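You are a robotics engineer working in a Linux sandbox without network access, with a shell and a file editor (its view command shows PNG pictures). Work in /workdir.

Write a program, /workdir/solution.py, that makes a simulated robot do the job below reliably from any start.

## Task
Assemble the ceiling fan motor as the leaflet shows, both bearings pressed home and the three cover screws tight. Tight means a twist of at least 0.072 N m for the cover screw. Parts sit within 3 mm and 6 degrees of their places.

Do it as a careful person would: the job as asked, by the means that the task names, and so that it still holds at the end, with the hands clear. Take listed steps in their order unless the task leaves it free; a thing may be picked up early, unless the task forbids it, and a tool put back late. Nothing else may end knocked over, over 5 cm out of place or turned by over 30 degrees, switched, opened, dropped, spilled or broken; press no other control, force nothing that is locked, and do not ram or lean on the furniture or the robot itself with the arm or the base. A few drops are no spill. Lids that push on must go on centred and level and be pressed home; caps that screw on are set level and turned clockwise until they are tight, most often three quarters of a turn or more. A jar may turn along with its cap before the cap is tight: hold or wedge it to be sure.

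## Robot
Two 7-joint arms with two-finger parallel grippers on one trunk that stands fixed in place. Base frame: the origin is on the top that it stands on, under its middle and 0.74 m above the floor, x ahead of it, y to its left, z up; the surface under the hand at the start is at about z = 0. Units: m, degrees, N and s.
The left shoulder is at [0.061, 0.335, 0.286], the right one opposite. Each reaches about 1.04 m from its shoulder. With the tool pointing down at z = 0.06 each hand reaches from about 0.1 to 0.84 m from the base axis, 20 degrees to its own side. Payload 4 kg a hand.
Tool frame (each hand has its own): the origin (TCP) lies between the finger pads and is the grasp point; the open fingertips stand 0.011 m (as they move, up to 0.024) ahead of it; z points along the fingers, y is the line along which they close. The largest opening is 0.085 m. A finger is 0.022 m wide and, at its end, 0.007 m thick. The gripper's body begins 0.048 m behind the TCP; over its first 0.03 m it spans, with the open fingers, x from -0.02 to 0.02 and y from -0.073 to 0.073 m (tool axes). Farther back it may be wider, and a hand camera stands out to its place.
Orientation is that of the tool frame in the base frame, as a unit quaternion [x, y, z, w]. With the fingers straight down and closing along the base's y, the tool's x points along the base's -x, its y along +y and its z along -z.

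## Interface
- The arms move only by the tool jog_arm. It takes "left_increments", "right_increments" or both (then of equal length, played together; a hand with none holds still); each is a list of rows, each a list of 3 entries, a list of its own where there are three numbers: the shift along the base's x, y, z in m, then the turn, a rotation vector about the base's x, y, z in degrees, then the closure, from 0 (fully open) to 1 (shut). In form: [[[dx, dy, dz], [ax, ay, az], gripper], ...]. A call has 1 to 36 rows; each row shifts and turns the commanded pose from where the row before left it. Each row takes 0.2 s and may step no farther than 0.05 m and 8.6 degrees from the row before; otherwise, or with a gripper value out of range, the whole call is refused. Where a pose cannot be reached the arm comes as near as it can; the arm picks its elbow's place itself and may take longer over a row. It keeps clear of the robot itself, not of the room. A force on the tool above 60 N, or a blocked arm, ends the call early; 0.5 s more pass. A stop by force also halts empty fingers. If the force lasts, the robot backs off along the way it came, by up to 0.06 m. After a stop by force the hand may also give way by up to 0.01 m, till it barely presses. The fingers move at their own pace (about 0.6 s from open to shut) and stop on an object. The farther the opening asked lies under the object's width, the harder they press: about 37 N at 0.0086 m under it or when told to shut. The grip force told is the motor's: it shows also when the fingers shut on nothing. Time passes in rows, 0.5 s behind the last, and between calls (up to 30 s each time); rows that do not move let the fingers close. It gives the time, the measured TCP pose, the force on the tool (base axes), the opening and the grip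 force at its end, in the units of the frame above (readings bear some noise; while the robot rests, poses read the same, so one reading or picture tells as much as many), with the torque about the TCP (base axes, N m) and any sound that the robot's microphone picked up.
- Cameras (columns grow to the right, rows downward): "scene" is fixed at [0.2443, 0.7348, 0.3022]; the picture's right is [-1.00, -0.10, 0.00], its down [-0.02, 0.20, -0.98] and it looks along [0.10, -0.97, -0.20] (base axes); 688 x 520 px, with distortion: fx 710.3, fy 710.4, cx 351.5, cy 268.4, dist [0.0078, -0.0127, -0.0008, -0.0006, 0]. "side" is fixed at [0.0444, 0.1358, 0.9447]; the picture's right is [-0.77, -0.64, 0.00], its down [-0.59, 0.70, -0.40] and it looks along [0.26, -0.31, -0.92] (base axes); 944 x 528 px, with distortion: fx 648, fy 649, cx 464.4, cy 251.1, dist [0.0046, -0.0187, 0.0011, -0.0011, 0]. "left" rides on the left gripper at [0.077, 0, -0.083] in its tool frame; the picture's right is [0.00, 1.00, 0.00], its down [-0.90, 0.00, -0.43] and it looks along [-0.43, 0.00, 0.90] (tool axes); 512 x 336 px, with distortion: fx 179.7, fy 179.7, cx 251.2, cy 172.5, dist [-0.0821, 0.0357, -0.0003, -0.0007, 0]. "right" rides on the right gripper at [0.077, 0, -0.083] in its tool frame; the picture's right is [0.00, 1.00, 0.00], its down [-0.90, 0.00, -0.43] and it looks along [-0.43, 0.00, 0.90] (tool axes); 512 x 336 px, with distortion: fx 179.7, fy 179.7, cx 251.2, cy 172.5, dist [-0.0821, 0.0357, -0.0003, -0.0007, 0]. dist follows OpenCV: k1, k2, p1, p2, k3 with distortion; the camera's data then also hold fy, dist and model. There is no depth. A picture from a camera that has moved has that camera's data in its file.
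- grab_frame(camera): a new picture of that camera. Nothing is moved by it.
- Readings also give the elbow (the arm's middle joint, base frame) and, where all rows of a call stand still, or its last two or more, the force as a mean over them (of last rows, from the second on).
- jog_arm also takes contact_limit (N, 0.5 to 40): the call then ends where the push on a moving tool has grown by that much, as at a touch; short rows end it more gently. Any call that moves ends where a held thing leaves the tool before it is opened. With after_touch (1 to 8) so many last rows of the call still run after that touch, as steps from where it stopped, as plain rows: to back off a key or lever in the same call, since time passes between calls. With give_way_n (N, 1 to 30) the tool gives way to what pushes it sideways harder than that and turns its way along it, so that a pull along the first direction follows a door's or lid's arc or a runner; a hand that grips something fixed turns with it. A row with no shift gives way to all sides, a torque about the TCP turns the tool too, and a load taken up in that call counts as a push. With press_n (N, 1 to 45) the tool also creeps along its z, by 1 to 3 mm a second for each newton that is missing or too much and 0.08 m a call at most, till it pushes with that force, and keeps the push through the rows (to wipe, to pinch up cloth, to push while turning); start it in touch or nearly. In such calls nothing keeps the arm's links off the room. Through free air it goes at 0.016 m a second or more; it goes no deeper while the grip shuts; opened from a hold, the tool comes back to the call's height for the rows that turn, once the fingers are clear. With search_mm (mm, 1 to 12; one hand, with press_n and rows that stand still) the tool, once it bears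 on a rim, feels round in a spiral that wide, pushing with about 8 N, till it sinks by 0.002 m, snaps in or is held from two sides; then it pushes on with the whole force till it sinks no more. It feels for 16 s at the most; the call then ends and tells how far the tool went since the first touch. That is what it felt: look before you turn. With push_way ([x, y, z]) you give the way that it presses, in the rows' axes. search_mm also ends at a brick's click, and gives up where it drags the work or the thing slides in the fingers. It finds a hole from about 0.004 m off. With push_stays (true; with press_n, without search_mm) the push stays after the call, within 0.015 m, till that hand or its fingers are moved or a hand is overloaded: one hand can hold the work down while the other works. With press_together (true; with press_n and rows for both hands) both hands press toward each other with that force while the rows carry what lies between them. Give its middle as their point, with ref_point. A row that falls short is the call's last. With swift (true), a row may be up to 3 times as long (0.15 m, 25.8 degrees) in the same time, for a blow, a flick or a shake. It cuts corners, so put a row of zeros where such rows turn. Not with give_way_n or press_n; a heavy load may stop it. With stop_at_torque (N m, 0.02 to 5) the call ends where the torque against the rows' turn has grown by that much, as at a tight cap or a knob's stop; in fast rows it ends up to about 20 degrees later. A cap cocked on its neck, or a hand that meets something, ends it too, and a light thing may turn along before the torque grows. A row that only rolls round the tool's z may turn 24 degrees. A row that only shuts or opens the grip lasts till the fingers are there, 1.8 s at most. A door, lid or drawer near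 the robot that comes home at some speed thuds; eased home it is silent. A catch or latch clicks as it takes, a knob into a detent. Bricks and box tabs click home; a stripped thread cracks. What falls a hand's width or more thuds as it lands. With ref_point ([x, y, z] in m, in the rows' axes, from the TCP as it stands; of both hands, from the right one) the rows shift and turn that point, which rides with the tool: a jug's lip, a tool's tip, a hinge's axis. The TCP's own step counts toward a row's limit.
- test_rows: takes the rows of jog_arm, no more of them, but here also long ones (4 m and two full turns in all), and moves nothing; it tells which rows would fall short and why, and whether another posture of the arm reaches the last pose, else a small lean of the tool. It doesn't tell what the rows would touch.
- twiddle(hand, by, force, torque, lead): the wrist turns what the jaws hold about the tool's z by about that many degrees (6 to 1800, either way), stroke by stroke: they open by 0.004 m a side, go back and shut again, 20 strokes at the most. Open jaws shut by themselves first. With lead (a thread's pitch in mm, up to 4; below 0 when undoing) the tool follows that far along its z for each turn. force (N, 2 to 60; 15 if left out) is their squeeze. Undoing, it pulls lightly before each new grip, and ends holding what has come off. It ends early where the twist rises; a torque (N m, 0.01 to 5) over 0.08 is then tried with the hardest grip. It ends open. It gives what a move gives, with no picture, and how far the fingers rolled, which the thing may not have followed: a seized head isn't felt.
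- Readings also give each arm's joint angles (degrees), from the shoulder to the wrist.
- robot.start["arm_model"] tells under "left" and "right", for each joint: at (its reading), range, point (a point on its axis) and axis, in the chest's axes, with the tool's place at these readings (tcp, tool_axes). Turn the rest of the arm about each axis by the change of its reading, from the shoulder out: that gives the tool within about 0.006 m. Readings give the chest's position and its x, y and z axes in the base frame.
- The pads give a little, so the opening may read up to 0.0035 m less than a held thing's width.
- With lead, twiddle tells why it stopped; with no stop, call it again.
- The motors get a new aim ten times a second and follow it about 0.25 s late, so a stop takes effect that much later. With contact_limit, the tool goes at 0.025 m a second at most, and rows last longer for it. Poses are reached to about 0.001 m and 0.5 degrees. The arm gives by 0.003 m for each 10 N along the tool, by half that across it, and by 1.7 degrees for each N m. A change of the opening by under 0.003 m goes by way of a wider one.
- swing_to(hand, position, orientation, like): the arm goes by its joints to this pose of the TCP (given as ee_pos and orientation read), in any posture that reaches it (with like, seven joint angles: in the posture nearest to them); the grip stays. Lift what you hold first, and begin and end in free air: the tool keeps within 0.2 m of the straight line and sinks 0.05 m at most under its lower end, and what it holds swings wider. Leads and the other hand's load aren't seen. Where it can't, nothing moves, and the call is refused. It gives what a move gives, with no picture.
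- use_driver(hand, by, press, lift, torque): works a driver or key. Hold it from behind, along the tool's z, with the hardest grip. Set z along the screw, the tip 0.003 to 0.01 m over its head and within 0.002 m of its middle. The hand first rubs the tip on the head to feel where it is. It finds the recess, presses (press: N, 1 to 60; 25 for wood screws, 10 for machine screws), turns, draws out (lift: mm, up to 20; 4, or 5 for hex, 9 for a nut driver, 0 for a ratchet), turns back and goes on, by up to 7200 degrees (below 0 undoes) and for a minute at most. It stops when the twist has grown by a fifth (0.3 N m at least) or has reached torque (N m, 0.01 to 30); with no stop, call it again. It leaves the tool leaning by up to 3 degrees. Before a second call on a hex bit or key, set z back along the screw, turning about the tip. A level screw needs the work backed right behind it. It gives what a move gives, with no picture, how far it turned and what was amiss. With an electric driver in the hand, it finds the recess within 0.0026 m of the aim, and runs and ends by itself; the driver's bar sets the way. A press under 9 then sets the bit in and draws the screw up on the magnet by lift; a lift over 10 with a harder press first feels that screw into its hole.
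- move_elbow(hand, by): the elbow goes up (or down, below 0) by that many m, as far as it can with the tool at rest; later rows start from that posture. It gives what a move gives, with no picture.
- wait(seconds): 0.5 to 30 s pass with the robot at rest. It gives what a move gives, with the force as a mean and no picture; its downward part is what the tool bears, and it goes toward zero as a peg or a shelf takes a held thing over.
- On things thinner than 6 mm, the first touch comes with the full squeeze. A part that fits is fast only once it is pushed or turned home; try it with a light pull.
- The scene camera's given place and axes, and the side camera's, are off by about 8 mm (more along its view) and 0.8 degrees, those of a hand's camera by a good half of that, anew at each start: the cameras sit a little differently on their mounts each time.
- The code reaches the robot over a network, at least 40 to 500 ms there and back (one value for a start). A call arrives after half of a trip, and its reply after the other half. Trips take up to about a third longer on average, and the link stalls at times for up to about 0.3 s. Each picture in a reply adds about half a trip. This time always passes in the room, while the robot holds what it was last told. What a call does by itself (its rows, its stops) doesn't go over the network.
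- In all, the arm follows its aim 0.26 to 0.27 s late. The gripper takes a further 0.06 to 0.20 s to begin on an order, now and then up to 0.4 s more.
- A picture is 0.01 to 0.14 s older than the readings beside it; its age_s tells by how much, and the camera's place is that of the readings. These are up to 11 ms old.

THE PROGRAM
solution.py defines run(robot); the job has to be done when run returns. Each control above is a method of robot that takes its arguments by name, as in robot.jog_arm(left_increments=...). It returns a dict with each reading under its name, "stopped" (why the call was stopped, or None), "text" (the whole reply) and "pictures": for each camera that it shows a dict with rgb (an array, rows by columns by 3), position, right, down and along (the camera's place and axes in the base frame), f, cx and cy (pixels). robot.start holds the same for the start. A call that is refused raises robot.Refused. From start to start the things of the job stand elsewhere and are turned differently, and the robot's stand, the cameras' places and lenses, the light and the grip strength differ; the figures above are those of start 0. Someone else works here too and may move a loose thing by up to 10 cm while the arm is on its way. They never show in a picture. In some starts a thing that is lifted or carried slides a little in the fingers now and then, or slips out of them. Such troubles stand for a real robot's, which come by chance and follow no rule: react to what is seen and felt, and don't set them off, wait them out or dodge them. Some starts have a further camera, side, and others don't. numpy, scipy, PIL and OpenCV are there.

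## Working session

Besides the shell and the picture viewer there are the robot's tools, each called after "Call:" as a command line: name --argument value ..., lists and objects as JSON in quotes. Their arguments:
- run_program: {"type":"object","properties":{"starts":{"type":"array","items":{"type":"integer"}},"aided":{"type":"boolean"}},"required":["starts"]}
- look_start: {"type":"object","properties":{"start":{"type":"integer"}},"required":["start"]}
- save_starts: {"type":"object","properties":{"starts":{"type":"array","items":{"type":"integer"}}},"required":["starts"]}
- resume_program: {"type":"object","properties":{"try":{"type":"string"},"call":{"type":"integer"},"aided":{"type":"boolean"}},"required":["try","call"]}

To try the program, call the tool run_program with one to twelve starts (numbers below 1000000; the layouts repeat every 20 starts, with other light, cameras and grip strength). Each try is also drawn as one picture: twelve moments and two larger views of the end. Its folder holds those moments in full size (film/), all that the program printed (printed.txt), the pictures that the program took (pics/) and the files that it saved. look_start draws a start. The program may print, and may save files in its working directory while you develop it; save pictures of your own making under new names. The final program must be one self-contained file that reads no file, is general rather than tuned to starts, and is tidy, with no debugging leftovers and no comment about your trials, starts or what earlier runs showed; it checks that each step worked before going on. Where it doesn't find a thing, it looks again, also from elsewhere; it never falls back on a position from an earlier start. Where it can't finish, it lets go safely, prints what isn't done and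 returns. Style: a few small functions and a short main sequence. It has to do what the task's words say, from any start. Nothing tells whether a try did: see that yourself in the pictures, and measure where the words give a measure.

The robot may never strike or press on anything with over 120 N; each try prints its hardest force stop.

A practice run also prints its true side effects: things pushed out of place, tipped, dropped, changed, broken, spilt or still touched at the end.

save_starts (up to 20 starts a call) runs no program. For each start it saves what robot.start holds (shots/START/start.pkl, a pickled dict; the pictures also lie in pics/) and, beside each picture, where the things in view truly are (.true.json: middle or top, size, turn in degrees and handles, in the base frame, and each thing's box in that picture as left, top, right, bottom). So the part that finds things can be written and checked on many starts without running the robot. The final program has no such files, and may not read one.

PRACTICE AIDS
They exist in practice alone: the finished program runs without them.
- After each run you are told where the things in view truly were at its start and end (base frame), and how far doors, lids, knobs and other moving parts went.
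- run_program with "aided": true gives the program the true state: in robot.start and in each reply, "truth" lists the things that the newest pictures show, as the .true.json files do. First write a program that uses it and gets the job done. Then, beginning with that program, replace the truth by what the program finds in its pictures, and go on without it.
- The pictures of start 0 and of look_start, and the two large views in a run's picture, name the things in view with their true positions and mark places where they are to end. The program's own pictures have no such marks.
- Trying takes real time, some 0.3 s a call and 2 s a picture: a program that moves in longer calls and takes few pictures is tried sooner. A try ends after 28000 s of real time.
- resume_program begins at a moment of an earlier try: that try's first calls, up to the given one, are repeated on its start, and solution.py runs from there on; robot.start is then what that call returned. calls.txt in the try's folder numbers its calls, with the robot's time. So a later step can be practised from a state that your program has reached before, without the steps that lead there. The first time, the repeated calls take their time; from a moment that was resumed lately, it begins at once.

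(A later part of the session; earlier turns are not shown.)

```bash
cd /workdir && cat src/parts.py src/cell.py
```

```text
@dataclass(eq=False)
class Part:
    """A round part: how it looks (bands, circles), how it is held (width to aside) and how it goes in (entry to push).

    Heights on the part are counted from its foot; entry, inside and seat are heights of that foot over the table.
    """
    name: str
    radius: float
    height: float
    bands: list
    circles: list
    width: float = 0.0
    opening: float = 0.0
    pinch: float = 0.0
    aside: float = 0.0
    entry: float = 0.0
    inside: float = 0.0
    seat: float = 0.0
    push: float = 10.0

    @property
    def small(self):
        return self.bands is SMALL_BANDS


SMALL_BANDS = [(0.008, 0.015, 0.009, 'thing'), (0.024, 0.036, 0.003, 'table'), (0.024, 0.03, 0.003, 'table')]
LOWER = Part('lower cover', 0.1, 0.036,
             [(0, 0.044, 0.005, 'grey'), (0.066, 0.081, 0.036, 'grey'), (0.085, 0.094, 0.022, 'wood'), (0.112, 0.13, 0, 'table')],
             [(0.0831, 0.0356, None), (0.0463, 0.005, None), (0.0657, 0.0342, None), (0.0569, 0.027, None)])
BLACK = Part('small black bearing', 0.016, 0.01, SMALL_BANDS,
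             [(0.0135, 0.01, LIGHTER), (0.0085, 0.01, -LIGHTER), (0.0161, 0.0097, -2 * REDDER), (0.0059, 0.0097, 2 * REDDER)],
             width=0.032, opening=0.052, pinch=0.0045, entry=0.014, inside=0.012, seat=0.008)
RING = Part('rotor ring', 0.064, 0.018, [(0.053, 0.062, 0.017, 'grey'), (0, 0.038, 0, 'table'), (0.074, 0.09, 0, 'table')],
            [(0.0639, 0.0168, -2 * REDDER - 0.3 * LIGHTER), (0.0513, 0.0166, 2 * REDDER + 0.3 * LIGHTER)],
            width=0.0137, opening=0.032, pinch=0.0015, aside=0.0575, entry=0.036, inside=0.0357, seat=0.027)
STATOR = Part('stator', 0.05, 0.115,
              [(0.022, 0.042, 0.038, 'ruddy'), (0, 0.044, 0.038, 'thing'), (0, 0.014, 0.04, 'other'), (0.055, 0.07, 0.036, 'other'),
               (0.058, 0.072, 0.03, 'table')],
              [(0.046, 0.0385, -REDDER), (0.023, 0.0379, REDDER), (0.0501, 0.0337, None), (0.0073, 0.1146, None)],
              width=0.015, opening=0.045, pinch=0.08, entry=0.03, inside=0.013, seat=0.009)
RED = Part('large red bearing', 0.0175, 0.011, SMALL_BANDS, [(0.015, 0.011, -REDDER), (0.0099, 0.011, REDDER)],
           width=0.035, opening=0.055, pinch=0.002, entry=0.124, inside=0.118, seat=0.054)
UPPER = Part('upper cover', 0.084, 0.042, [(0.024, 0.064, 0.018, 'ruddy'), (0.066, 0.082, 0.005, 'thing'), (0.092, 0.108, 0, 'table')],
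             [(0.0846, 0.0038, -REDDER), (0.0421, 0.0223, LIGHTER), (0.0466, 0.0215, -LIGHTER), (0.0083, 0.0416, LIGHTER)],
             width=0.043, opening=0.066, pinch=0.028, entry=0.096, inside=0.042, seat=0.036)
SEAL = Part('dust seal', 0.016, 0.01, SMALL_BANDS, [(0.0158, 0.0097, None), (0.008, 0.0097, LIGHTER + REDDER)],
            width=0.032, opening=0.052, pinch=0.002, entry=0.124, inside=0.118, seat=0.078)
SCREW = Part('screw', 0.0045, 0.016, [], [(0.0042, 0.014, np.array([0, 1.0, 1.0]))],
             width=0.009, opening=0.022, entry=0.0405, inside=0.0385, seat=0.035, push=3.5)
DRIVER = Part('screwdriver', 0.014, 0.157, [(0, 0.009, z, 'yellow') for z in (0.095, 0.125, 0.152)], [],
              width=0.026, opening=0.05, pinch=0.107, entry=0.041, inside=0.037, seat=0.004)
HEAD, HOLE_CIRCLE, SHAFT_TOP, WORK_RADIUS = 0.014, 0.0745, 0.124, 0.46
BLOCK_AWAY, BLOCK_TOP, SLOTS, SLOT_DEPTH = 0.145, 0.041, (0.045, 0.015, -0.015), 0.008


def sightings(views, part, middle, half, step, count=4):
    """The likeliest places of a part within half of middle, on the level of middle."""
    points = grid(middle, half + max(band[1] for band in part.bands), step)
    scores = band_scores(views, part.bands, points) * (np.linalg.norm(points - middle, axis=-1) < half)
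    return [pos for score, pos in peaks(scores, points, 1.8 * part.radius, count) if score > (0.3 if part.radius < 0.02 and part is not DRIVER else 0.1)]


def small_kind(view, pos):
    """Tells the two bearings and the seal apart by their faces."""
    def mean(image, radius, height):
        return view.sample(image, view.project(pos + circle_points(radius, height, 40))[None]).mean()

    if mean(view.classes['ruddy'], 0.0125, 0.011) > 0.35:
        return RED
    light = view.tones[..., 0].copy()
    round_it = mean(light, 0.026, 0) * mean(light, 0.0143, 0.01) * mean(light, 0.0068, 0.01)
    return BLACK if mean(light, 0.011, 0.01) ** 3 < 0.85 * round_it else SEAL


def stator_pose(views, pos):
    """The stator may lean on its stub: its coils give a first guess, the end of its shaft a better one."""
    height = 0.039
    circles = [(radius, z - height, change) for radius, z, change in STATOR.circles]
    coils, rot, _ = fit_circles(views, circles[:2], pos + UP * height, LEVEL, slack(0.004, 0.006, 12), (6, 5, 4))
    coils, rot, _ = fit_circles(views, circles[:3], coils, rot, slack(0.002, 0.002, 5), (3, 2, 2))
    length = STATOR.height - height
    ends = grid(coils + length * rot.apply(UP), 0.021, 0.001)
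    ends[..., 2] = coils[2] + np.sqrt(np.maximum(length ** 2 - np.sum((ends - coils)[..., :2] ** 2, -1), 0))
    scores = band_scores(views, [(0, 0.006, 0, 'grey'), (0.009, 0.012, 0, 'coloured')], ends)[13:-13, 13:-13]
    score, end = peaks(scores, ends[13:-13, 13:-13], 0.006, 1)[0]
    coils, rot, quality = fit_circles(views, circles, coils, tipped_to(end - coils) if score > 0.3 else rot, slack(0.002, 0.002, 2))
    return coils - height * rot.apply(UP), rot, quality


def measure(views, part, guess, half):
    """The place and turn of a part that lies on the table within half of guess, or None."""
    for pos in sightings(views, part, at_height(guess, 0), half, 0.001 if part.small else 0.002):
        if part is STATOR:
            pos, rot, quality = stator_pose(views, pos)
        elif part.small and small_kind(views[0], pos) is not part:
            continue
        else:
            pos, rot, quality = fit_circles(views, part.circles, pos, LEVEL, slack(0.003), (6, 4, 3, 2, 1.5)[part.small:])
        if quality > 0.28:
            return pos, rot


def hole_angle(views, pos, rot, height, tone):
    """The bearing of one of a cover's three screw holes, which show as dips of tone along their circle."""
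    points = np.stack([pos + rot.apply(circle_points(HOLE_CIRCLE + d, height, 3600)) for d in (-0.001, 0, 0.001)])
    dips = counts = 0
    for view in views:
        level = np.log(np.maximum(view.sample(view.tones, view.project(points)) @ tone, 0).mean(0) + 10)
        seen = gaussian_filter1d(1.0 * view.shows(points[1]), 40, mode='wrap') > 0.98
        dips = dips + seen * (gaussian_filter1d(level, 40, mode='wrap') - gaussian_filter1d(level, 13, mode='wrap'))
        counts = counts + seen
    dips = dips / np.maximum(counts, 1)
    best = np.sqrt(np.maximum(dips, 0)).reshape(3, -1).sum(0).argmax()
    near = (best + np.arange(-20, 21) + 1200 * np.arange(3)[:, None]) % 3600
    clear = (counts[near].min(1) > 0) & (dips[near].max(1) > 0.05)
    if not clear.any():
        raise Trouble('the screw holes do not show')
    return (best - 20 + dips[near].argmax(1)[clear].mean()) / 10


def fit_holder(view, slots):
    """The screwdriver's hole in the block, in line with the three empty screw holes that lie near slots."""
    first, middle, last = (spot_near(view, 'light', slot, 0.00125)[1] for slot in slots)
    if abs(distance(first, last) - 0.06) > 0.002 or distance(first + last, 2 * middle) > 0.002:
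        raise Trouble('the holes in the block do not show')
    return (first + middle + last) / 3 + 0.063 * toward(bearing_of(last - first))


def fit_tip(view, reach):
    """The screwdriver's tip in the tool frame, where its dark end stands out against the wood of the block."""
    points = grid(UP * reach, 0.018, 0.0005)
    pixels = view.project(view.tool_pos + points @ view.tool_rot.as_matrix().T)
    light = gaussian_filter(view.sample(view.classes['light'], pixels), (1.5, 2.5))
    edge = np.roll(light, -2, 0) - np.roll(light, 2, 0)
    edge -= np.maximum(np.roll(edge, 12, 1), np.roll(edge, -12, 1))
    strength, end = peaks(edge[12:-12, 30:-30], points[12:-12, 30:-30], 0, 1)[0]
    if strength < 0.04:
        raise Trouble('the tip of the screwdriver does not show')
    return end - [0.001, 0.0006, 0]


def fit_lying(view, spot):
    """The ground under the head of a screw near spot, seen from above, and the way it points, or None if it stands."""
    points, pattern = grid(spot + UP * 0.004, 0.06, 0.0004), grid(np.zeros(3), 0.018, 0.0004)
    image, fits = -view.sample(view.classes['greenness'], view.project(points)), []
    for heading in [None, *range(0, 360, 4)]:
        along, across = pattern @ toward(heading or 0), abs(pattern @ toward((heading or 0) + 90))
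        shape = np.hypot(along, across) < 0.0047
        if heading is not None:
            shape = shape & (abs(along) < 0.003) | (abs(along - 0.007) < 0.007) & (across < 0.0025)
        scores = cv2.matchTemplate(image, gaussian_filter(np.float32(shape), 2), cv2.TM_CCOEFF_NORMED)
        fits.append((*peaks(scores, points[45:-45, 45:-45], 0, 1)[0], heading))
    score, head, heading = max(fits, key=lambda fit: fit[0])
    if score < 0.6:
        raise Trouble('the stray screw is not to be seen')
    return at_height(head, 0), heading


LEANS = (0, 8, -8, 15, -15, 22, -22, 30, -30, 38, -38)


class Cell(Arm):
    """The working arm with its camera, and what it knows of the table."""

    def __init__(self, robot):
        super().__init__(robot, 'right')
        self.idle_arm = Arm(robot, 'left')
        self.mount, self.bias, self.looks = np.zeros(6), np.zeros(3), 0
        self.guesses = {}
        self.centre = self.kit = self.holes = self.holder = self.held = self.before = None

    @property
    def foot(self):
        """The foot of the part in the hand, or the TCP of the empty hand, as the camera would place it."""
        return self.pos + self.bias + (self.rot.apply(self.held[0]) if self.held else 0)

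    def look(self):
        self.reading = self.robot.wait(seconds=0.5)
        view = View(self.robot.grab_frame(camera=self.side)['pictures'][self.side], self.pos[2], self.width, self.mount)
        self.looks += 1
        self.bias = self.bias + (view.tool_pos - self.pos - self.bias) / min(self.looks, 8)
        return view

    def look_at(self, point, away, swivel=0, lean=0, aside=(0.012, 0)):
        """A view with point that far ahead of the TCP, from the clear pose nearest to the one asked for."""
        options = []
        for more_swivel in (0, 20, -20, 45, -45, 90, -90):
            for more_lean in (0, 12, -12, 25, -25, 38, -38):
                rot = facing(self.azimuth(point) + self.variation + swivel + more_swivel, np.clip(lean + more_lean, -38, 38))
                options += [(abs(more_swivel) / 10 + abs(more_lean) / 5 + 60 * farther, point - rot.apply([*aside, away + farther]), rot)
                            for farther in (0, 0.04, 0.08)]
        self.travel(*self.choose(options))
        return self.look()

    def overview(self, azimuth, reach, lean):
        azimuth += self.variation / 3
        self.travel(at_height(self.shoulder, 0.34) + reach * toward(azimuth), facing(azimuth, lean))
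        return self.look()

    def remember(self, part, pos):
        self.guesses[part] = pos
        self.obstacles[part] = [[*pos[:2], part.radius, part.height]]

    def motor_is(self, *outline):
        """Notes the motor's outline as pairs of radius and top."""
        self.obstacles['motor'] = [[*self.centre[:2], radius, top] for radius, top in outline]

    def in_kit(self, along, across, z=0.0):
        """A point given from the motor's axis, along the way to the screw block and to the left of that."""
        return at_height(self.centre, z) + along * toward(self.kit) + across * toward(self.kit + 90)

    def sink(self, by, limit=4, step=0.0015):
        return self.move(self.pos - UP * by, step=step, contact_limit=limit)

    def rise(self, by):
        return self.move(self.pos + UP * by, step=0.004 if self.held else 0.01)

    def aim(self, point):
        """Brings the foot to point; tells whether it met something on the way."""
        for _ in range(5):
            miss = point - self.foot
            if np.linalg.norm(miss * [1, 1, 0.5]) < 0.0003:
                break
            if self.move(self.pos + 0.85 * miss, step=0.003, contact_limit=5):
                return True
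        return False

    def hold(self, part, pos, rot):
        """Notes where a part is, in the tool frame."""
        self.held = self.rot.inv().apply(pos - self.pos - self.bias), self.rot.inv() * rot
        rim = self.held[0] + self.held[1].apply(circle_points(max(part.radius - 0.012, 0), 0.012, 12))
        self.load = np.c_[rim, np.full(len(rim), 0.013)]
        self.obstacles.pop(part, None)

    def holds(self, part):
        return self.held is not None and abs(self.width - part.width) < 0.004

    def release(self, opening):
        self.fingers(opening)
        self.held, self.load = None, np.zeros((0, 4))


def park(arm, azimuth):
    arm.play(arm.rows(arm.arc(at_height(arm.shoulder, 0.42) + 0.3 * toward(azimuth), facing(azimuth), 0.42)))


def unfold(cell):
    """Brings the working arm into a posture with its elbow up."""
    cell.move(at_height(cell.pos, 0.38))
    try:
        cell.reading = cell.robot.swing_to(hand=cell.side, position=(at_height(cell.shoulder, 0.36) + 0.4 * toward(0)).tolist(),
                                           orientation=facing(0).as_quat().tolist(), like=[0, 10, 0, 90, 0, 80, 0])
    except cell.robot.Refused:
        cell.raise_elbow()


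def map_table(cell, views):
    """Notes where the kit and the big parts stand, and keeps the hand off them and off the leaflet."""
    for part in (DRIVER, UPPER, RING, STATOR):
        for pos in sightings(views, part, cell.centre, 0.2 if part is DRIVER else WORK_RADIUS, 0.003, 1):
            cell.remember(part, pos)
    if DRIVER not in cell.guesses:
        raise Trouble('the screwdriver is not to be seen')
    cell.kit = bearing_of(cell.guesses[DRIVER] - cell.centre) + 18.3
    cell.obstacles['block'] = [[*cell.in_kit(BLOCK_AWAY, across)[:2], 0.02, 0.049] for across in np.arange(-0.05, 0.07, 0.02)]
    cell.obstacles['leaflet'] = [[*cell.in_kit(along, across)[:2], 0.04, top] for across in np.arange(-0.18, 0.19, 0.06)
                                 for along, top in ((0.23, 0.07), (0.28, 0.15), (0.34, 0.27))]
    cell.motor_is((LOWER.radius, LOWER.height))


def calibrate(cell):
    """Finds how the camera really sits on the hand, from views of the lower cover."""
    views = [cell.look_at(cell.centre + UP * 0.02, *way) for way in (
        (0.14, -120, 0, (0.012, 0.07)), (0.13, -65, 22, (0.012, -0.06)), (0.14, 0, -15, (0.05, 0)),
        (0.19, 0, 20, (-0.02, 0.07)), (0.12, 65, 20, (0.012, 0.06)), (0.13, 120, -10, (0.012, -0.07)))]
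    tries = []
    for shift in np.vstack([np.zeros(3), 0.008 * np.eye(3), -0.008 * np.eye(3)]):
        cell.mount[:] = np.r_[shift, 0, 0, 0]
        pos = (sightings(views, LOWER, cell.centre, 0.05, 0.002, 1) or [cell.centre])[0]
        pos, _, _ = fit_circles(views, LOWER.circles[:2], pos, LEVEL, slack(0.01), (10, 7, 5), mount_play=0.005)
        pos, _, quality = fit_circles(views, LOWER.circles, pos, LEVEL, slack(0.01), (5, 4, 3, 2, 1.5), mount_play=0.005)
        tries.append((quality, pos, cell.mount.copy()))
        if quality > 0.75:
            break
    quality, cell.centre, cell.mount[:] = max(tries, key=lambda entry: entry[0])
    if quality < 0.5:
        raise Trouble('the lower cover does not show clearly')


def survey(cell):
    park(cell.idle_arm, -20)
    unfold(cell)
    views = [cell.overview(*way) for way in ((5, 0.37, -3), (-35, 0.37, -5), (-10, 0.56, 12), (40, 0.37, -3))]
    found = sightings(views, LOWER, at_height(cell.shoulder, 0) + 0.35 * toward(15), 0.4, 0.003, 1)
    if not found:
        raise Trouble('the lower cover is not to be seen')
    cell.centre = found[0]
    map_table(cell, views)
    if (at_height(cell.idle_arm.shoulder, 0) + 0.3 * toward(70) - cell.centre) @ toward(cell.kit) < 0.1:
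        park(cell.idle_arm, 70)
    views.append(cell.overview(68, 0.46, 0))
    map_table(cell, views)
    calibrate(cell)
    map_table(cell, views)
    for guess in sightings(views, BLACK, cell.centre, WORK_RADIUS, 0.002, 5):
        if not {BLACK, RED, SEAL} <= set(cell.guesses):
            note_small_part(cell, guess)


def note_small_part(cell, guess):
    try:
        view = cell.look_at(at_height(guess, 0.01), 0.11)
    except Trouble:
        return
    for part in {BLACK, RED, SEAL} - set(cell.guesses):
        found = measure([view], part, guess, 0.02)
        if found:
            cell.remember(part, found[0])


def places_to_try(cell, part):
    """Where the part was last seen, then whatever looks like it in views from all round the motor."""
    if part in cell.guesses:
        yield cell.guesses[part]
    for radius, away in ((0.22, 0.25), (0.34, 0.18)):
        for angle in range(70, 291, 44):
            try:
                view = cell.look_at(cell.centre + radius * toward(cell.kit + angle), away)
            except Trouble:
                continue
            yield from sightings([view], part, cell.centre, WORK_RADIUS, 0.002, 3)


def inspect(cell, part, guess):
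    if part is STATOR:
        views = [cell.look_at(at_height(guess, 0.06), 0.125, swivel, lean, (0.02, 0)) for swivel, lean in ((-80, -5), (80, -5), (0, 15))]
    else:
        views = [cell.look_at(at_height(guess, 0.01), 0.11 if part.small else 0.15)]
    return measure(views, part, guess, 0.03) or measure(views, part, guess, 0.12)


def find(cell, part):
    for guess in places_to_try(cell, part):
        try:
            found = inspect(cell, part, guess)
        except Trouble:
            continue
        if found:
            cell.remember(part, found[0] + found[1].apply(UP) * part.height / 2)
            return found
    raise Trouble(f'the {part.name} is not to be seen')
```

```bash
cd /workdir && cat src/job.py
```

```text
HOVER = 0.035
ANY_TURN = range(0, 360, 15)
PECKS = np.vstack([np.zeros(3), circle_points(0.0013, 0, 7)[np.arange(7) * 3 % 7], circle_points(0.0026, 0, 12)])


def grasps(part, pos, rot):
    """Poses of the hand (cost, pos, rot) that hold a part; a leaning finger touches it near its lower corner."""
    for heading in ANY_TURN:
        for lean in LEANS:
            hand = rot * facing(heading, lean)
            along = 0 if part.aside else -0.007 * np.clip(lean / 20, -1, 1)
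            height = part.pinch + (0.011 - abs(along)) * abs(np.sin(np.radians(lean)))
            cost = abs(lean) / 12 + tilt_of(hand) / 2.5 + 10 * abs(hand.apply([0, 1, 0])[2])
            for aside in {part.aside, -part.aside}:
                yield cost, pos + rot.apply(UP * height) - hand.apply([along, aside, fingertip(part.width)]), hand


def close_on(cell, part, goal, hand, axis=UP):
    """Comes down along axis to goal and grips."""
    if not cell.move(goal - cell.bias + 0.008 * axis, hand, step=0.005, contact_limit=5) and not cell.aim(goal + 0.008 * axis):
        cell.aim(goal)
    if np.linalg.norm(cell.foot - goal) > 0.0025:
        raise Trouble(f'the fingers met something beside the {part.name}')
    cell.fingers(0)
    if abs(cell.width - part.width) > 0.004:
        raise Trouble(f'the fingers missed the {part.name}')


def look_in_hand(cell, part):
    """Sees how the part really sits between the fingers, where it can swing about the line of their grip."""
    view = cell.look()
    x, y, z = cell.rot.as_matrix().T
    pivot, rot = cell.pos + z * 0.021, cell.rot * cell.held[1]
    hanging = (tipped_to(UP - y * y[2]) * tipped_to(rot.apply(UP)).inv()).as_rotvec()
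    fits = []
    for share in (0, 0.7, 1) if part is STATOR else (0,):
        swing = Rot.from_rotvec(share * hanging)
        lever = swing.apply(cell.foot - pivot)
        play = [np.r_[way * size, 0, 0, 0] for way, size in ((x, 0.0015), (y, 0.0004), (z, 0.0007))]
        play += [np.r_[np.cross(way, lever), way] * np.radians(size) for way, size in ((y, 0.7 if part.small else 2), (x, 0.5))]
        fits.append(fit_circles([view], part.circles, pivot + lever, swing * rot, play, (6, 4, 3, 2, 1.5)[part.small:]))
    pos, rot, quality = max(fits, key=lambda fit: fit[2])
    if quality < (0.15 if part.small else 0.2) or not cell.holds(part):
        raise Trouble(f'the {part.name} has slid in the fingers')
    cell.hold(part, pos, rot)


def pick(cell, part, pos, rot, stands_on=None):
    above = max(part.height, part.entry - part.seat if stands_on else 0) - part.pinch + (0.02 if part is STATOR else 0.04)
    goal, hand = cell.choose(grasps(part, pos, rot), part.opening, above, without=stands_on or part)
    cell.opening = part.opening
    cell.travel(goal + above * UP, hand)
    view = cell.look()
    seen, _, quality = fit_circles([view], part.circles, pos, rot, slack(0.0015))
    if quality < 0.2:
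        raise Trouble(f'the {part.name} has moved')
    if part is UPPER:
        rot = turn('z', hole_angle([view], seen, LEVEL, 0.0045, REDDER))
    close_on(cell, part, goal + seen - pos, hand)
    cell.hold(part, seen, rot)
    if cell.rise(0.03):
        raise Trouble(f'the {part.name} did not come up')
    look_in_hand(cell, part)


def upright_poses(held, target, turns=ANY_TURN):
    """Poses of the hand (cost, pos, rot) in which a part held like this stands upright on target."""
    hands = [turn('z', angle) * held[1].inv() for angle in turns]
    return [(0, target - hand.apply(held[0]), hand) for hand in hands]


def carry(cell, part, target, turns=ANY_TURN, over='motor'):
    """Brings the held part upright over target; gives the turn about the vertical that it has there."""
    above = max(part.entry, 0.045) + HOVER - target[2]
    goal, hand = cell.choose(upright_poses(cell.held, target, turns), None, above, over)
    cell.travel(goal + UP * above, hand)
    return hand * cell.held[1]


def insert(cell, part, target, upright):
    """Lowers the held part into its seat and lets go; where it catches, it is pushed a little, then tried just beside."""
    cell.move(cell.pos, upright * cell.held[1].inv())
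    height = part.entry + 0.005
    for offset in PECKS[:14 if part in (SCREW, DRIVER) else 8]:
        cell.aim(at_height(target, height) + offset)
        for force in sorted({3.5, part.push}):
            cell.sink(cell.foot[2] - part.seat + 0.002, force)
            if cell.foot[2] < part.inside or not cell.holds(part):
                return cell.release(part.width + (0.009 if part is SCREW else 0.012))
        cell.rise(0.003)
        height = cell.foot[2]
    raise Trouble(f'the {part.name} does not go in')


def place(cell, part, target, turns=ANY_TURN):
    """Fetches a part and sets it in. If it slips out right over its seat, pressing will show whether it fell in."""
    pick(cell, part, *find(cell, part))
    cell.sound = None
    try:
        upright = carry(cell, part, at_height(target, part.seat), turns)
        look_in_hand(cell, part)
        if part is not STATOR and tilt_of(cell.rot * cell.held[1]) > 7:
            raise Trouble(f'the {part.name} has turned in the fingers')
        insert(cell, part, target, upright)
    except Trouble:
        if cell.width > part.width / 2 or distance(cell.foot, target) > 0.01:
            raise
        cell.release(part.opening)
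    cell.rise(max(part.entry + 0.035 - cell.pos[2], 0.04))


def set_down(cell, part):
    """Puts a part that is still in the hand back where it was taken."""
    cell.rise(max(part.entry + HOVER - cell.foot[2], 0.01))
    with suppress(Trouble):
        carry(cell, part, at_height(cell.guesses[part], 0), over='block' if part is SCREW else None)
    if cell.width > part.width / 2:
        cell.sink(cell.foot[2] + 0.01, step=0.003)
    cell.remember(part, cell.foot)


def press(cell, top, opening, force, above):
    """Presses on a level top with the fingertips; gives how much higher it is than it should be."""
    goal = top + UP * fingertip(opening)
    goal, hand = cell.choose([(0, goal, facing(heading)) for heading in ANY_TURN], opening, above, 'motor')
    cell.opening = opening
    cell.travel(goal + UP * above, hand)
    cell.aim(goal + UP * above)
    if not cell.sink(above - 0.006, step=0.005):
        cell.sink(0.011, 3, 0.001)
    cell.rest(6, press_n=force)
    excess = cell.pos[2] - goal[2]
    cell.rise(above)
    return excess


def press_home(cell, part, centre, opening, above, forces=(10, 20, 20)):
    """Presses till the part stands at its height; a bearing also snaps as it takes."""
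    for force in forces:
        home = abs(press(cell, at_height(centre, part.seat + part.height), opening, force, above)) < 0.0016
        if home and (part not in (BLACK, RED) or cell.sound == 'snap'):
            return
    if not home:
        raise Trouble(f'the {part.name} does not go home')


def view_motor(cell, circles, height=0.0, top=0.03):
    """Measures anew where the motor stands, for it has some play in its nest."""
    views = [cell.look_at(at_height(cell.centre, top), 0.11, swivel, 8) for swivel in (-75, 75)]
    pos, _, quality = fit_circles(views, circles, at_height(cell.centre, height), LEVEL, slack(0.002), (4, 3, 2, 1.5))
    if quality < 0.3:
        raise Trouble('the motor does not look as it should')
    cell.centre = at_height(pos, 0)
    return views


def view_cover(cell):
    """Measures the closed motor anew; gives how far the upper cover's holes are turned from their noted bearing."""
    views = view_motor(cell, UPPER.circles, UPPER.seat, 0.075)
    return wrap(hole_angle(views, at_height(cell.centre, UPPER.seat), LEVEL, 0.0045, REDDER) - cell.holes, 120)


def view_shaft(cell):
    """Gives the end of the shaft, and notes the bearing of a screw hole in the lower cover."""
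    views = view_motor(cell, LOWER.circles[:1], top=0.075)
    cell.holes = hole_angle(views, cell.centre, LEVEL, LOWER.height, LIGHTER)
    pos, rot, quality = fit_circles(views, STATOR.circles, at_height(cell.centre, STATOR.seat), LEVEL, slack(0.0005, 0, 0.5))
    if quality < 0.15:
        raise Trouble('the stator does not stand upright')
    return pos + rot.apply(UP) * STATOR.height


def fit_black_bearing(cell):
    place(cell, BLACK, cell.centre)
    press_home(cell, BLACK, cell.centre, 0.016, 0.03, (25, 40))


def fit_ring(cell):
    view_motor(cell, LOWER.circles)
    place(cell, RING, cell.centre)
    cell.motor_is((LOWER.radius, RING.seat + RING.height))
    for angle in (0, 120, 240):
        press_home(cell, RING, cell.centre + RING.aside * toward(cell.kit + 180 + angle), 0.0, 0.015)


def fit_stator(cell):
    view_motor(cell, LOWER.circles[:2])
    place(cell, STATOR, cell.centre)
    cell.motor_is((LOWER.radius, RING.seat + RING.height), (0.01, SHAFT_TOP))
    press_home(cell, STATOR, cell.centre, 0.0, 0.015)


def fit_red_bearing(cell):
    shaft = view_shaft(cell)
    place(cell, RED, shaft)
    press_home(cell, RED, shaft, 0.021, 0.075, (10, 25, 10))


def fit_upper_cover(cell):
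    """Where its holes miss those of the lower cover, it is taken off again."""
    place(cell, UPPER, view_shaft(cell), cell.holes + np.array([0, 120, 240]))
    cell.motor_is((LOWER.radius, 0.045), (0.067, 0.058), (0.022, 0.078), (0.01, SHAFT_TOP))
    try:
        press_home(cell, UPPER, cell.centre, 0.023, 0.06)
        twist = view_cover(cell)
        if abs(twist) > 1.2:
            raise Trouble('the holes of the two covers do not line up')
    except Trouble:
        pick(cell, UPPER, at_height(cell.centre, UPPER.seat), LEVEL, stands_on='motor')
        raise
    cell.holes = cell.kit + 180 + wrap(cell.holes + twist / 2 - cell.kit - 180, 120)


def fit_seal(cell):
    view_motor(cell, UPPER.circles, UPPER.seat, 0.075)
    place(cell, SEAL, cell.centre)
    press_home(cell, SEAL, cell.centre, 0.021, 0.05)
```

```bash
cd /workdir && cat src/screws.py src/stray.py src/main.py
```

```text
FLANGE_TOP = 0.0429
DEEPEST_RECESS, TIGHT_RECESS, LOOSE_RECESS = 0.0435, 0.0458, 0.0496
PROBES = np.vstack([np.zeros((2, 3)), circle_points(0.0018, 0, 6)[[0, 2, 4, 1, 3, 5]]])
STROKE_START, TIGHT_TWIST = 135, 0.12


def hole_at(cell, number, z):
    """One of the three screw holes; the first faces away from the screw block."""
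    return at_height(cell.centre, z) + HOLE_CIRCLE * toward(cell.holes + 120 * number)


def find_screw(cell, view, slot):
    """The foot of the screw that stands in that slot of the block."""
    paleness, head = spot_near(view, 'warmth', cell.in_kit(BLOCK_AWAY, slot, BLOCK_TOP - SLOT_DEPTH + HEAD), 0.002)
    if paleness < 0.04:
        raise Trouble('the screw is not to be seen in the block')
    cell.guesses[SCREW] = fit_circles([view], SCREW.circles, head - UP * HEAD, LEVEL, slack(0.001), (2, 1.5, 1.5))[0]
    return cell.guesses[SCREW]


def pinch_screw(cell, foot, hand, along):
    """Takes a standing screw by its head, which comes to lie that far along the fingertips, and draws it out."""
    goal, back = foot + UP * HEAD - hand.apply([along, 0, 0.0216]), -hand.apply(UP)
    cell.opening = SCREW.opening
    cell.move(goal + 0.025 * back, hand)
    close_on(cell, SCREW, goal, hand, back)
    cell.hold(SCREW, foot, LEVEL)
    cell.held = cell.held[0] * [1, 0, 1], cell.held[1]
    if cell.rise(0.014) or cell.move(cell.pos + 0.1 * back, step=0.02) or not cell.holds(SCREW):
        raise Trouble('the screw did not come up')


def check_screw(cell, number):
    """Seen from straight above, a screw that stands in its hole covers it with its pale head."""
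    over_hole = hole_at(cell, number, LOOSE_RECESS)
    paleness, head = spot_near(cell.look_at(over_hole, 0.1, aside=UNDER_CAMERA), 'warmth', over_hole, 0.0025, 0.006)
    if paleness < 0.085 or distance(head, over_hole) > 0.0045:
        raise Trouble('the screw does not stand in its hole')


def set_screw(cell, number):
    """The hand leans off the driver and then off the dome; at the first hole, which may lie close to the shoulder, it leans in."""
    if cell.before:
        recover_screw(cell, number)
    views = kit_views(cell)
    foot = find_screw(cell, views[-1], SLOTS[number])
    lean, along, swivel = (-15, 0.001, 0) if number else (-4, 0.006, 180)
    hand, cell.before = facing(cell.kit + 90, lean), views
    cell.move(foot - hand.apply([along, 0, 0.165]), hand)
    pinch_screw(cell, foot, hand, along)
    upright = carry(cell, SCREW, hole_at(cell, number, SCREW.seat), [cell.holes + 120 * number + swivel - cell.kit - 90])
    insert(cell, SCREW, hole_at(cell, number, 0), upright)
    cell.rise(0.03)
    check_screw(cell, number)
    cell.before = None


def note_tip(cell, tip):
    """Notes the held driver's tip in the tool frame; its axis runs from there through the TCP."""
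    cell.held = tip, tipped_to(tip) * FLIP


def take_driver(cell):
    """Grips the driver upright over its hole and draws it out."""
    hand = facing(cell.kit)
    cell.opening = DRIVER.opening
    cell.travel(cell.in_kit(BLOCK_AWAY, 0.0, 0.22), facing(cell.kit + cell.variation / 2))
    cell.holder = fit_holder(cell.look(), [cell.in_kit(BLOCK_AWAY, slot, BLOCK_TOP) for slot in SLOTS])
    foot = at_height(cell.holder, DRIVER.seat)
    goal = foot + UP * (DRIVER.pinch + fingertip(DRIVER.width))
    cell.move(goal + UP * 0.07, hand)
    close_on(cell, DRIVER, goal, hand)
    cell.hold(DRIVER, foot, LEVEL)
    note_tip(cell, cell.held[0])
    if cell.rise(0.075):
        raise Trouble('the screwdriver did not come up')


def touch(cell, level):
    """Sinks the driver onto a surface of that height; notes and gives how much farther ahead its tip is than thought."""
    if not cell.sink(cell.foot[2] - level + 0.025, 3, 0.002) or not cell.holds(DRIVER):
        raise Trouble('the screwdriver touches nothing')
    farther = cell.foot[2] - level - 0.0003
    note_tip(cell, cell.held[0] + UP * farther)
    return farther


def feel_tip(cell):
    """Measures where the held driver's tip is: how far ahead by a touch on the block, the rest from a picture."""
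    carry(cell, DRIVER, cell.holder + 0.018 * toward(cell.kit + 90) + 0.003 * toward(cell.kit), [cell.kit], 'block')
    touch(cell, BLOCK_TOP)
    cell.rise(0.012)
    note_tip(cell, fit_tip(cell.look(), cell.held[0][2]))


def put_driver_back(cell):
    feel_tip(cell)
    cell.move(cell.pos + at_height(cell.holder - cell.foot, 0), step=0.006)
    insert(cell, DRIVER, cell.holder, turn('z', cell.kit))
    cell.fingers(DRIVER.opening)
    cell.rise(0.07)
    cell.remember(DRIVER, cell.holder)


def roll(cell, degrees, count, **options):
    """Turns the driver clockwise in count rows, giving way to the side force on its tip."""
    about_x, about_y, _ = cell.reading[cell.side + '_ft_torque']
    shift = 0.004 * np.array([-about_y, about_x, 0])
    return cell.play([[(shift / count).tolist(), [0, 0, -degrees / count], 1]] * count, **options)


def stroke(cell, recess):
    """Winds the wrist back, sets the bit in and turns it by three quarters, unless it misses or the twist rises.

    Gives where the tip and the hand were on the way, and whether the twist rose.
    """
    azimuth = cell.azimuth(recess)
    headings = azimuth + np.linspace(wrap(heading_of(cell.rot) - azimuth), STROKE_START, 4)[1:]
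    cell.play(cell.rows([pose[1:] for pose in upright_poses(cell.held, recess + UP * 0.007 - cell.bias, headings)], 0.006, 8.4))
    cell.aim(recess + UP * 0.005)
    cell.sink(0.012, 3)
    track, rose = [(cell.foot, cell.rot)], None
    for leeway in (0.0035, 0.0015, 0.0015):
        if rose or not DEEPEST_RECESS < cell.foot[2] < recess[2] + leeway:
            break
        rose = roll(cell, 90, 11, press_n=4, stop_at_torque=0.09)
        track.append((cell.foot, cell.rot))
    return track, rose


def snug(cell):
    """Turns on in small steps; tells whether the twist came up to tight and stayed there."""
    twists = [0.0]
    for _ in range(8):
        roll(cell, 4, 2, press_n=10)
        twists.append(cell.reading[cell.side + '_ft_torque'][2])
        if min(twists[-2:]) > TIGHT_TWIST:
            return True
    return False


def recentre(cell, track):
    """Over a whole stroke the supposed tip circles round the recess by as much as it is off; gives the recess."""
    middle = np.mean([foot for foot, _ in track], 0)
    if len(track) == 4:
        note_tip(cell, cell.held[0] + np.mean([rot.inv().apply(at_height(middle - foot, 0)) for foot, rot in track], 0))
    return middle


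def slid_by(cell, number, recess):
    """How far the driver has slid ahead in the fingers, by a touch on the cover beside the screw."""
    cell.rise(0.006)
    cell.move(cell.pos + 0.012 * toward(cell.holes + 120 * number + 90) + at_height(recess - cell.foot, 0), step=0.006)
    farther = touch(cell, FLANGE_TOP)
    cell.rise(0.017)
    return farther


def find_recess(cell, number):
    """Looks past the held driver at a screw's head, for the motor gives a little in its nest under the bit."""
    guess = hole_at(cell, number, LOOSE_RECESS)
    carry(cell, DRIVER, guess)
    cell.move(cell.pos - cell.rot.apply([0.025, 0, 0]))
    paleness, head = spot_near(cell.look(), 'warmth', guess, 0.0025, 0.006)
    if paleness < 0.04:
        raise Trouble('the head of the screw does not show')
    cell.holes += wrap(bearing_of(head - cell.centre) - cell.holes, 120)
    return head


def tighten(cell, number):
    """Drives a screw stroke by stroke; where a stroke takes it no deeper, the bit is set in just beside."""
    if not cell.holds(DRIVER):
        view_motor(cell, UPPER.circles, UPPER.seat, 0.075)
        take_driver(cell)
        feel_tip(cell)
    recess, misses = find_recess(cell, number), 0
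    for _ in range(50):
        if not cell.holds(DRIVER) or cell.held[0][2] > 0.15 or np.hypot(*cell.held[0][:2]) > 0.007:
            raise Trouble('the screwdriver has slid in the fingers')
        track, rose = stroke(cell, recess + PROBES[misses])
        depth = cell.foot[2]
        if rose and FLANGE_TOP - 0.0005 < depth < TIGHT_RECESS and snug(cell):
            return cell.rise(0.035)
        cell.rise(0.007 + max(recess[2] - depth, 0))
        slid = 0
        if depth < DEEPEST_RECESS or misses % 4 == 0 and not (len(track) == 4 and -0.0017 < depth - recess[2] < -0.0002):
            slid = slid_by(cell, number, recess)
            recess[2] += max(-slid, 0)
        if depth - slid < DEEPEST_RECESS:
            raise Trouble('the bit has slipped off the screw')
        if len(track) > 1 and depth - slid < recess[2] - 0.0002:
            recess, misses = at_height(recentre(cell, track), depth - slid), 0
        elif abs(slid) < 0.001:
            misses += 1
        if misses == len(PROBES):
            break
    raise Trouble('the bit does not turn the screw')


def return_driver(cell):
    if cell.holds(DRIVER):
        put_driver_back(cell)
    views = [cell.look_at(at_height(cell.holder, 0.12), 0.1, swivel, -10) for swivel in (-45, 45)]
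    if not sightings(views, DRIVER, at_height(cell.holder, DRIVER.seat), 0.012, 0.002, 1):
        raise Trouble('the screwdriver does not stand in its hole')


WIDE_OPENING, LOW_LEAN = 0.03, 60
LOW_PINCH = np.array([-0.0079, 0, 0.0212])
LYING = turn('y', -78)


def kit_views(cell):
    """Three views that together show the motor, the table round it and, last, the screw block."""
    cell.opening, views = SCREW.opening, []
    for along, across, swivel in ((0.06, -0.02, -90), (-0.03, 0.13, 90), (BLOCK_AWAY, 0.02, 90)):
        cell.travel(cell.in_kit(along, across, 0.21), facing(cell.kit + swivel))
        views.append(cell.look())
    return views


def outline_kit(cell, number):
    """Notes the motor, the block and the other screws closely enough to put a finger beside them."""
    cell.motor_is((0.1, 0.022), (0.085, 0.042), (0.066, 0.047), (0.06, 0.052), (0.052, 0.058), (0.022, 0.078), (0.01, SHAFT_TOP))
    cell.obstacles['block'] = [[*cell.in_kit(BLOCK_AWAY + along, across)[:2], 0.01, BLOCK_TOP]
                               for along in (-0.008, 0, 0.008) for across in np.linspace(-0.052, 0.052, 14)]
    others = [hole_at(cell, n, 0) if n < number else cell.in_kit(BLOCK_AWAY, SLOTS[n]) for n in {0, 1, 2} - {number}]
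    cell.obstacles['screws'] = [[*other[:2], SCREW.radius, 0.05] for other in others]


def find_stray(cell):
    """The ground under the screw: where the kit looks changed since it was taken, or else at its slot."""
    points, slot = grid(cell.in_kit(0, 0.05), 0.27, 0.001), at_height(cell.guesses[SCREW], BLOCK_TOP)
    for x, y, radius, top in cell.obstacles['motor'] + cell.obstacles['block']:
        points[..., 2] = np.maximum(points[..., 2], top * (np.hypot(points[..., 0] - x, points[..., 1] - y) < radius))
    ignored = [(at_height(screw, 0.047), 0.007) for screw in (slot, *cell.obstacles['screws'])] + [(slot + UP * 0.013, 0.011)]
    ignored += [(at_height(cell.guesses[DRIVER], z), 0.02) for z in (0.09, 0.12, 0.15)]
    raised, change = points + UP * 0.004, 0.0
    for before, after in zip(cell.before, kit_views(cell)):
        change = change + changes(before, after, raised) * np.all([after.passes(raised, *ball) for ball in ignored], 0)
    near = (np.linalg.norm(points - cell.in_kit(0, 0.05), axis=-1) < 0.27) & ((points - cell.centre) @ toward(cell.kit) < 0.163)
    strength, ground = peaks(change * near, points, 0, 1)[0]
    return ground if strength > 0.35 else slot


def grab(cell, options):
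    """Closes on a stray screw with the fingertips on the ground beside it, and lifts it."""
    goal, hand = cell.choose(options, WIDE_OPENING, 0.03)
    if clearance(goal + UP * 0.008, hand, hand_balls(WIDE_OPENING), cell.posts()) < -0.004:
        raise Trouble('there is no room for the hand at the stray screw')
    cell.opening = WIDE_OPENING
    cell.travel(goal + UP * 0.03, hand)
    cell.aim(goal + UP * 0.008)
    cell.sink(0.02, 3)
    cell.rise(0.001)
    cell.fingers(0)
    if not 0.003 < cell.width < 0.018 or cell.move(cell.pos + UP * 0.03, step=0.004, contact_limit=5):
        raise Trouble('the fingers did not get the stray screw')


def lay_down(cell, spot, hand):
    goal = spot - hand.apply([0, 0, fingertip(0)])
    cell.travel(goal + UP * 0.04, hand)
    cell.sink(0.045, 3, 0.003)
    cell.rise(0.001)
    cell.release(WIDE_OPENING)
    cell.rise(0.04)


def low_grasp(head, heading):
    """The pose (pos, rot) that takes a lying screw by its head, the hand leaning low behind it."""
    hand = facing(heading, LOW_LEAN)
    return at_height(head, 0.0044) - hand.apply(LOW_PINCH), hand


def free_spot(cell):
    """A spot on the cleared side of the motor, far enough from the shoulder for the hand to lean low."""
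    spots = [cell.in_kit(along, across) for along in (0.03, 0.1, 0.17) for across in (0.2, 0.25, 0.3)]
    pos, hand = cell.choose([(100 * abs(distance(spot, cell.shoulder) - 0.58), *low_grasp(spot, cell.azimuth(spot))) for spot in spots])
    return at_height(pos + hand.apply(LOW_PINCH), 0)


def square_up(cell, spot):
    """The camera over spot, the hand in the arm's own plane: from here the wrist bends into a low lean without turning over."""
    hand = facing(cell.azimuth(spot))
    cell.travel(spot - hand.apply([*UNDER_CAMERA, 0.05]), hand)


def grab_anyhow(cell, ground):
    """Takes a screw that may stand or lie any way."""
    grab(cell, [(0.3 * cost + 500 * np.linalg.norm(offset), pos, hand) for offset in 3 * PECKS[:8]
                for cost, pos, hand in grasps(SCREW, ground + offset + UP * 0.003, LEVEL)])


def lay_out(cell):
    """Lays the screw in the hand on a free spot, pointing away from the shoulder; gives its head and its heading."""
    spot, heading = free_spot(cell), None
    way = cell.azimuth(spot)
    for _ in range(6):
        if heading is None:
            square_up(cell, spot)
            lay_down(cell, spot, facing(way, LOW_LEAN))
        else:
            lay_down(cell, spot, facing(way + np.clip(wrap(heading_of(cell.rot) - heading), -120, 120)))
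        square_up(cell, spot)
        head, heading = fit_lying(cell.look(), spot)
        if heading is None:
            grab_anyhow(cell, head)
        elif abs(wrap(heading - way)) > 15:
            grab(cell, [(flip / 20, head + UP * fingertip(0), facing(heading + flip)) for flip in (0, 180)])
        else:
            return head, heading
    raise Trouble('the stray screw does not lie well')


def recover_screw(cell, number):
    """Brings a screw that was lost back into its slot in the block."""
    outline_kit(cell, number)
    try:
        grab_anyhow(cell, find_stray(cell))
    except Trouble:
        cell.release(WIDE_OPENING)
        cell.rise(0.03)
        grab_anyhow(cell, at_height(cell.guesses[SCREW], BLOCK_TOP))
    head, heading = lay_out(cell)
    grab(cell, [(0, *low_grasp(head, heading))])
    lying = turn('z', heading) * LYING
    cell.hold(SCREW, cell.foot + cell.rot.apply(LOW_PINCH) - lying.apply(UP) * HEAD, lying)
    square_up(cell, head)
    insert(cell, SCREW, cell.guesses[SCREW], carry(cell, SCREW, cell.guesses[SCREW], over='block'))
    cell.move(cell.pos - 0.1 * cell.rot.apply(UP), step=0.02)
    cell.holes += view_cover(cell)


def free_hand(cell, part):
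    """After trouble: puts back what is still in the hand, lets go and rises."""
    if part and cell.held and cell.width > part.width / 2:
        for _ in range(3 if part is DRIVER else 0):
            cell.rise(0.03)
            with suppress(Trouble):
                return put_driver_back(cell)
        set_down(cell, part)
    cell.release(part.opening if part else cell.opening)
    cell.rise(0.05)
    unfold(cell)


def work(cell, step, part):
    """Does a step; after trouble it starts anew, looking and gripping from other sides. Tells whether it was done."""
    for variation in (0, 30, -30, 50, 0, 15, -15, -50):
        cell.variation = variation
        try:
            step(cell)
            return True
        except (Trouble, cell.robot.Refused) as trouble:
            print('Trouble:', trouble)
            free_hand(cell, part)
    return False


STEPS = [('find the parts', survey, None),
         ('press the black bearing home', fit_black_bearing, BLACK),
         ('fit the rotor ring', fit_ring, RING),
         ('fit the stator', fit_stator, STATOR),
         ('press the red bearing home', fit_red_bearing, RED),
         ('fit the upper cover', fit_upper_cover, UPPER),
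         *[(f'set screw {n + 1}', partial(set_screw, number=n), SCREW) for n in range(3)],
         *[(f'tighten screw {n + 1}', partial(tighten, number=n), DRIVER) for n in range(3)],
         ('put the screwdriver back', return_driver, DRIVER),
         ('fit the dust seal', fit_seal, SEAL)]


def run(robot):
    cell = Cell(robot)
    for index, (_, step, part) in enumerate(STEPS):
        if not work(cell, step, part):
            print('Not done:', '; '.join(name for name, _, _ in STEPS[index:]))
            break
    else:
        print('The motor is assembled.')
    cell.move(at_height(cell.pos, max(cell.pos[2], 0.3)))
```

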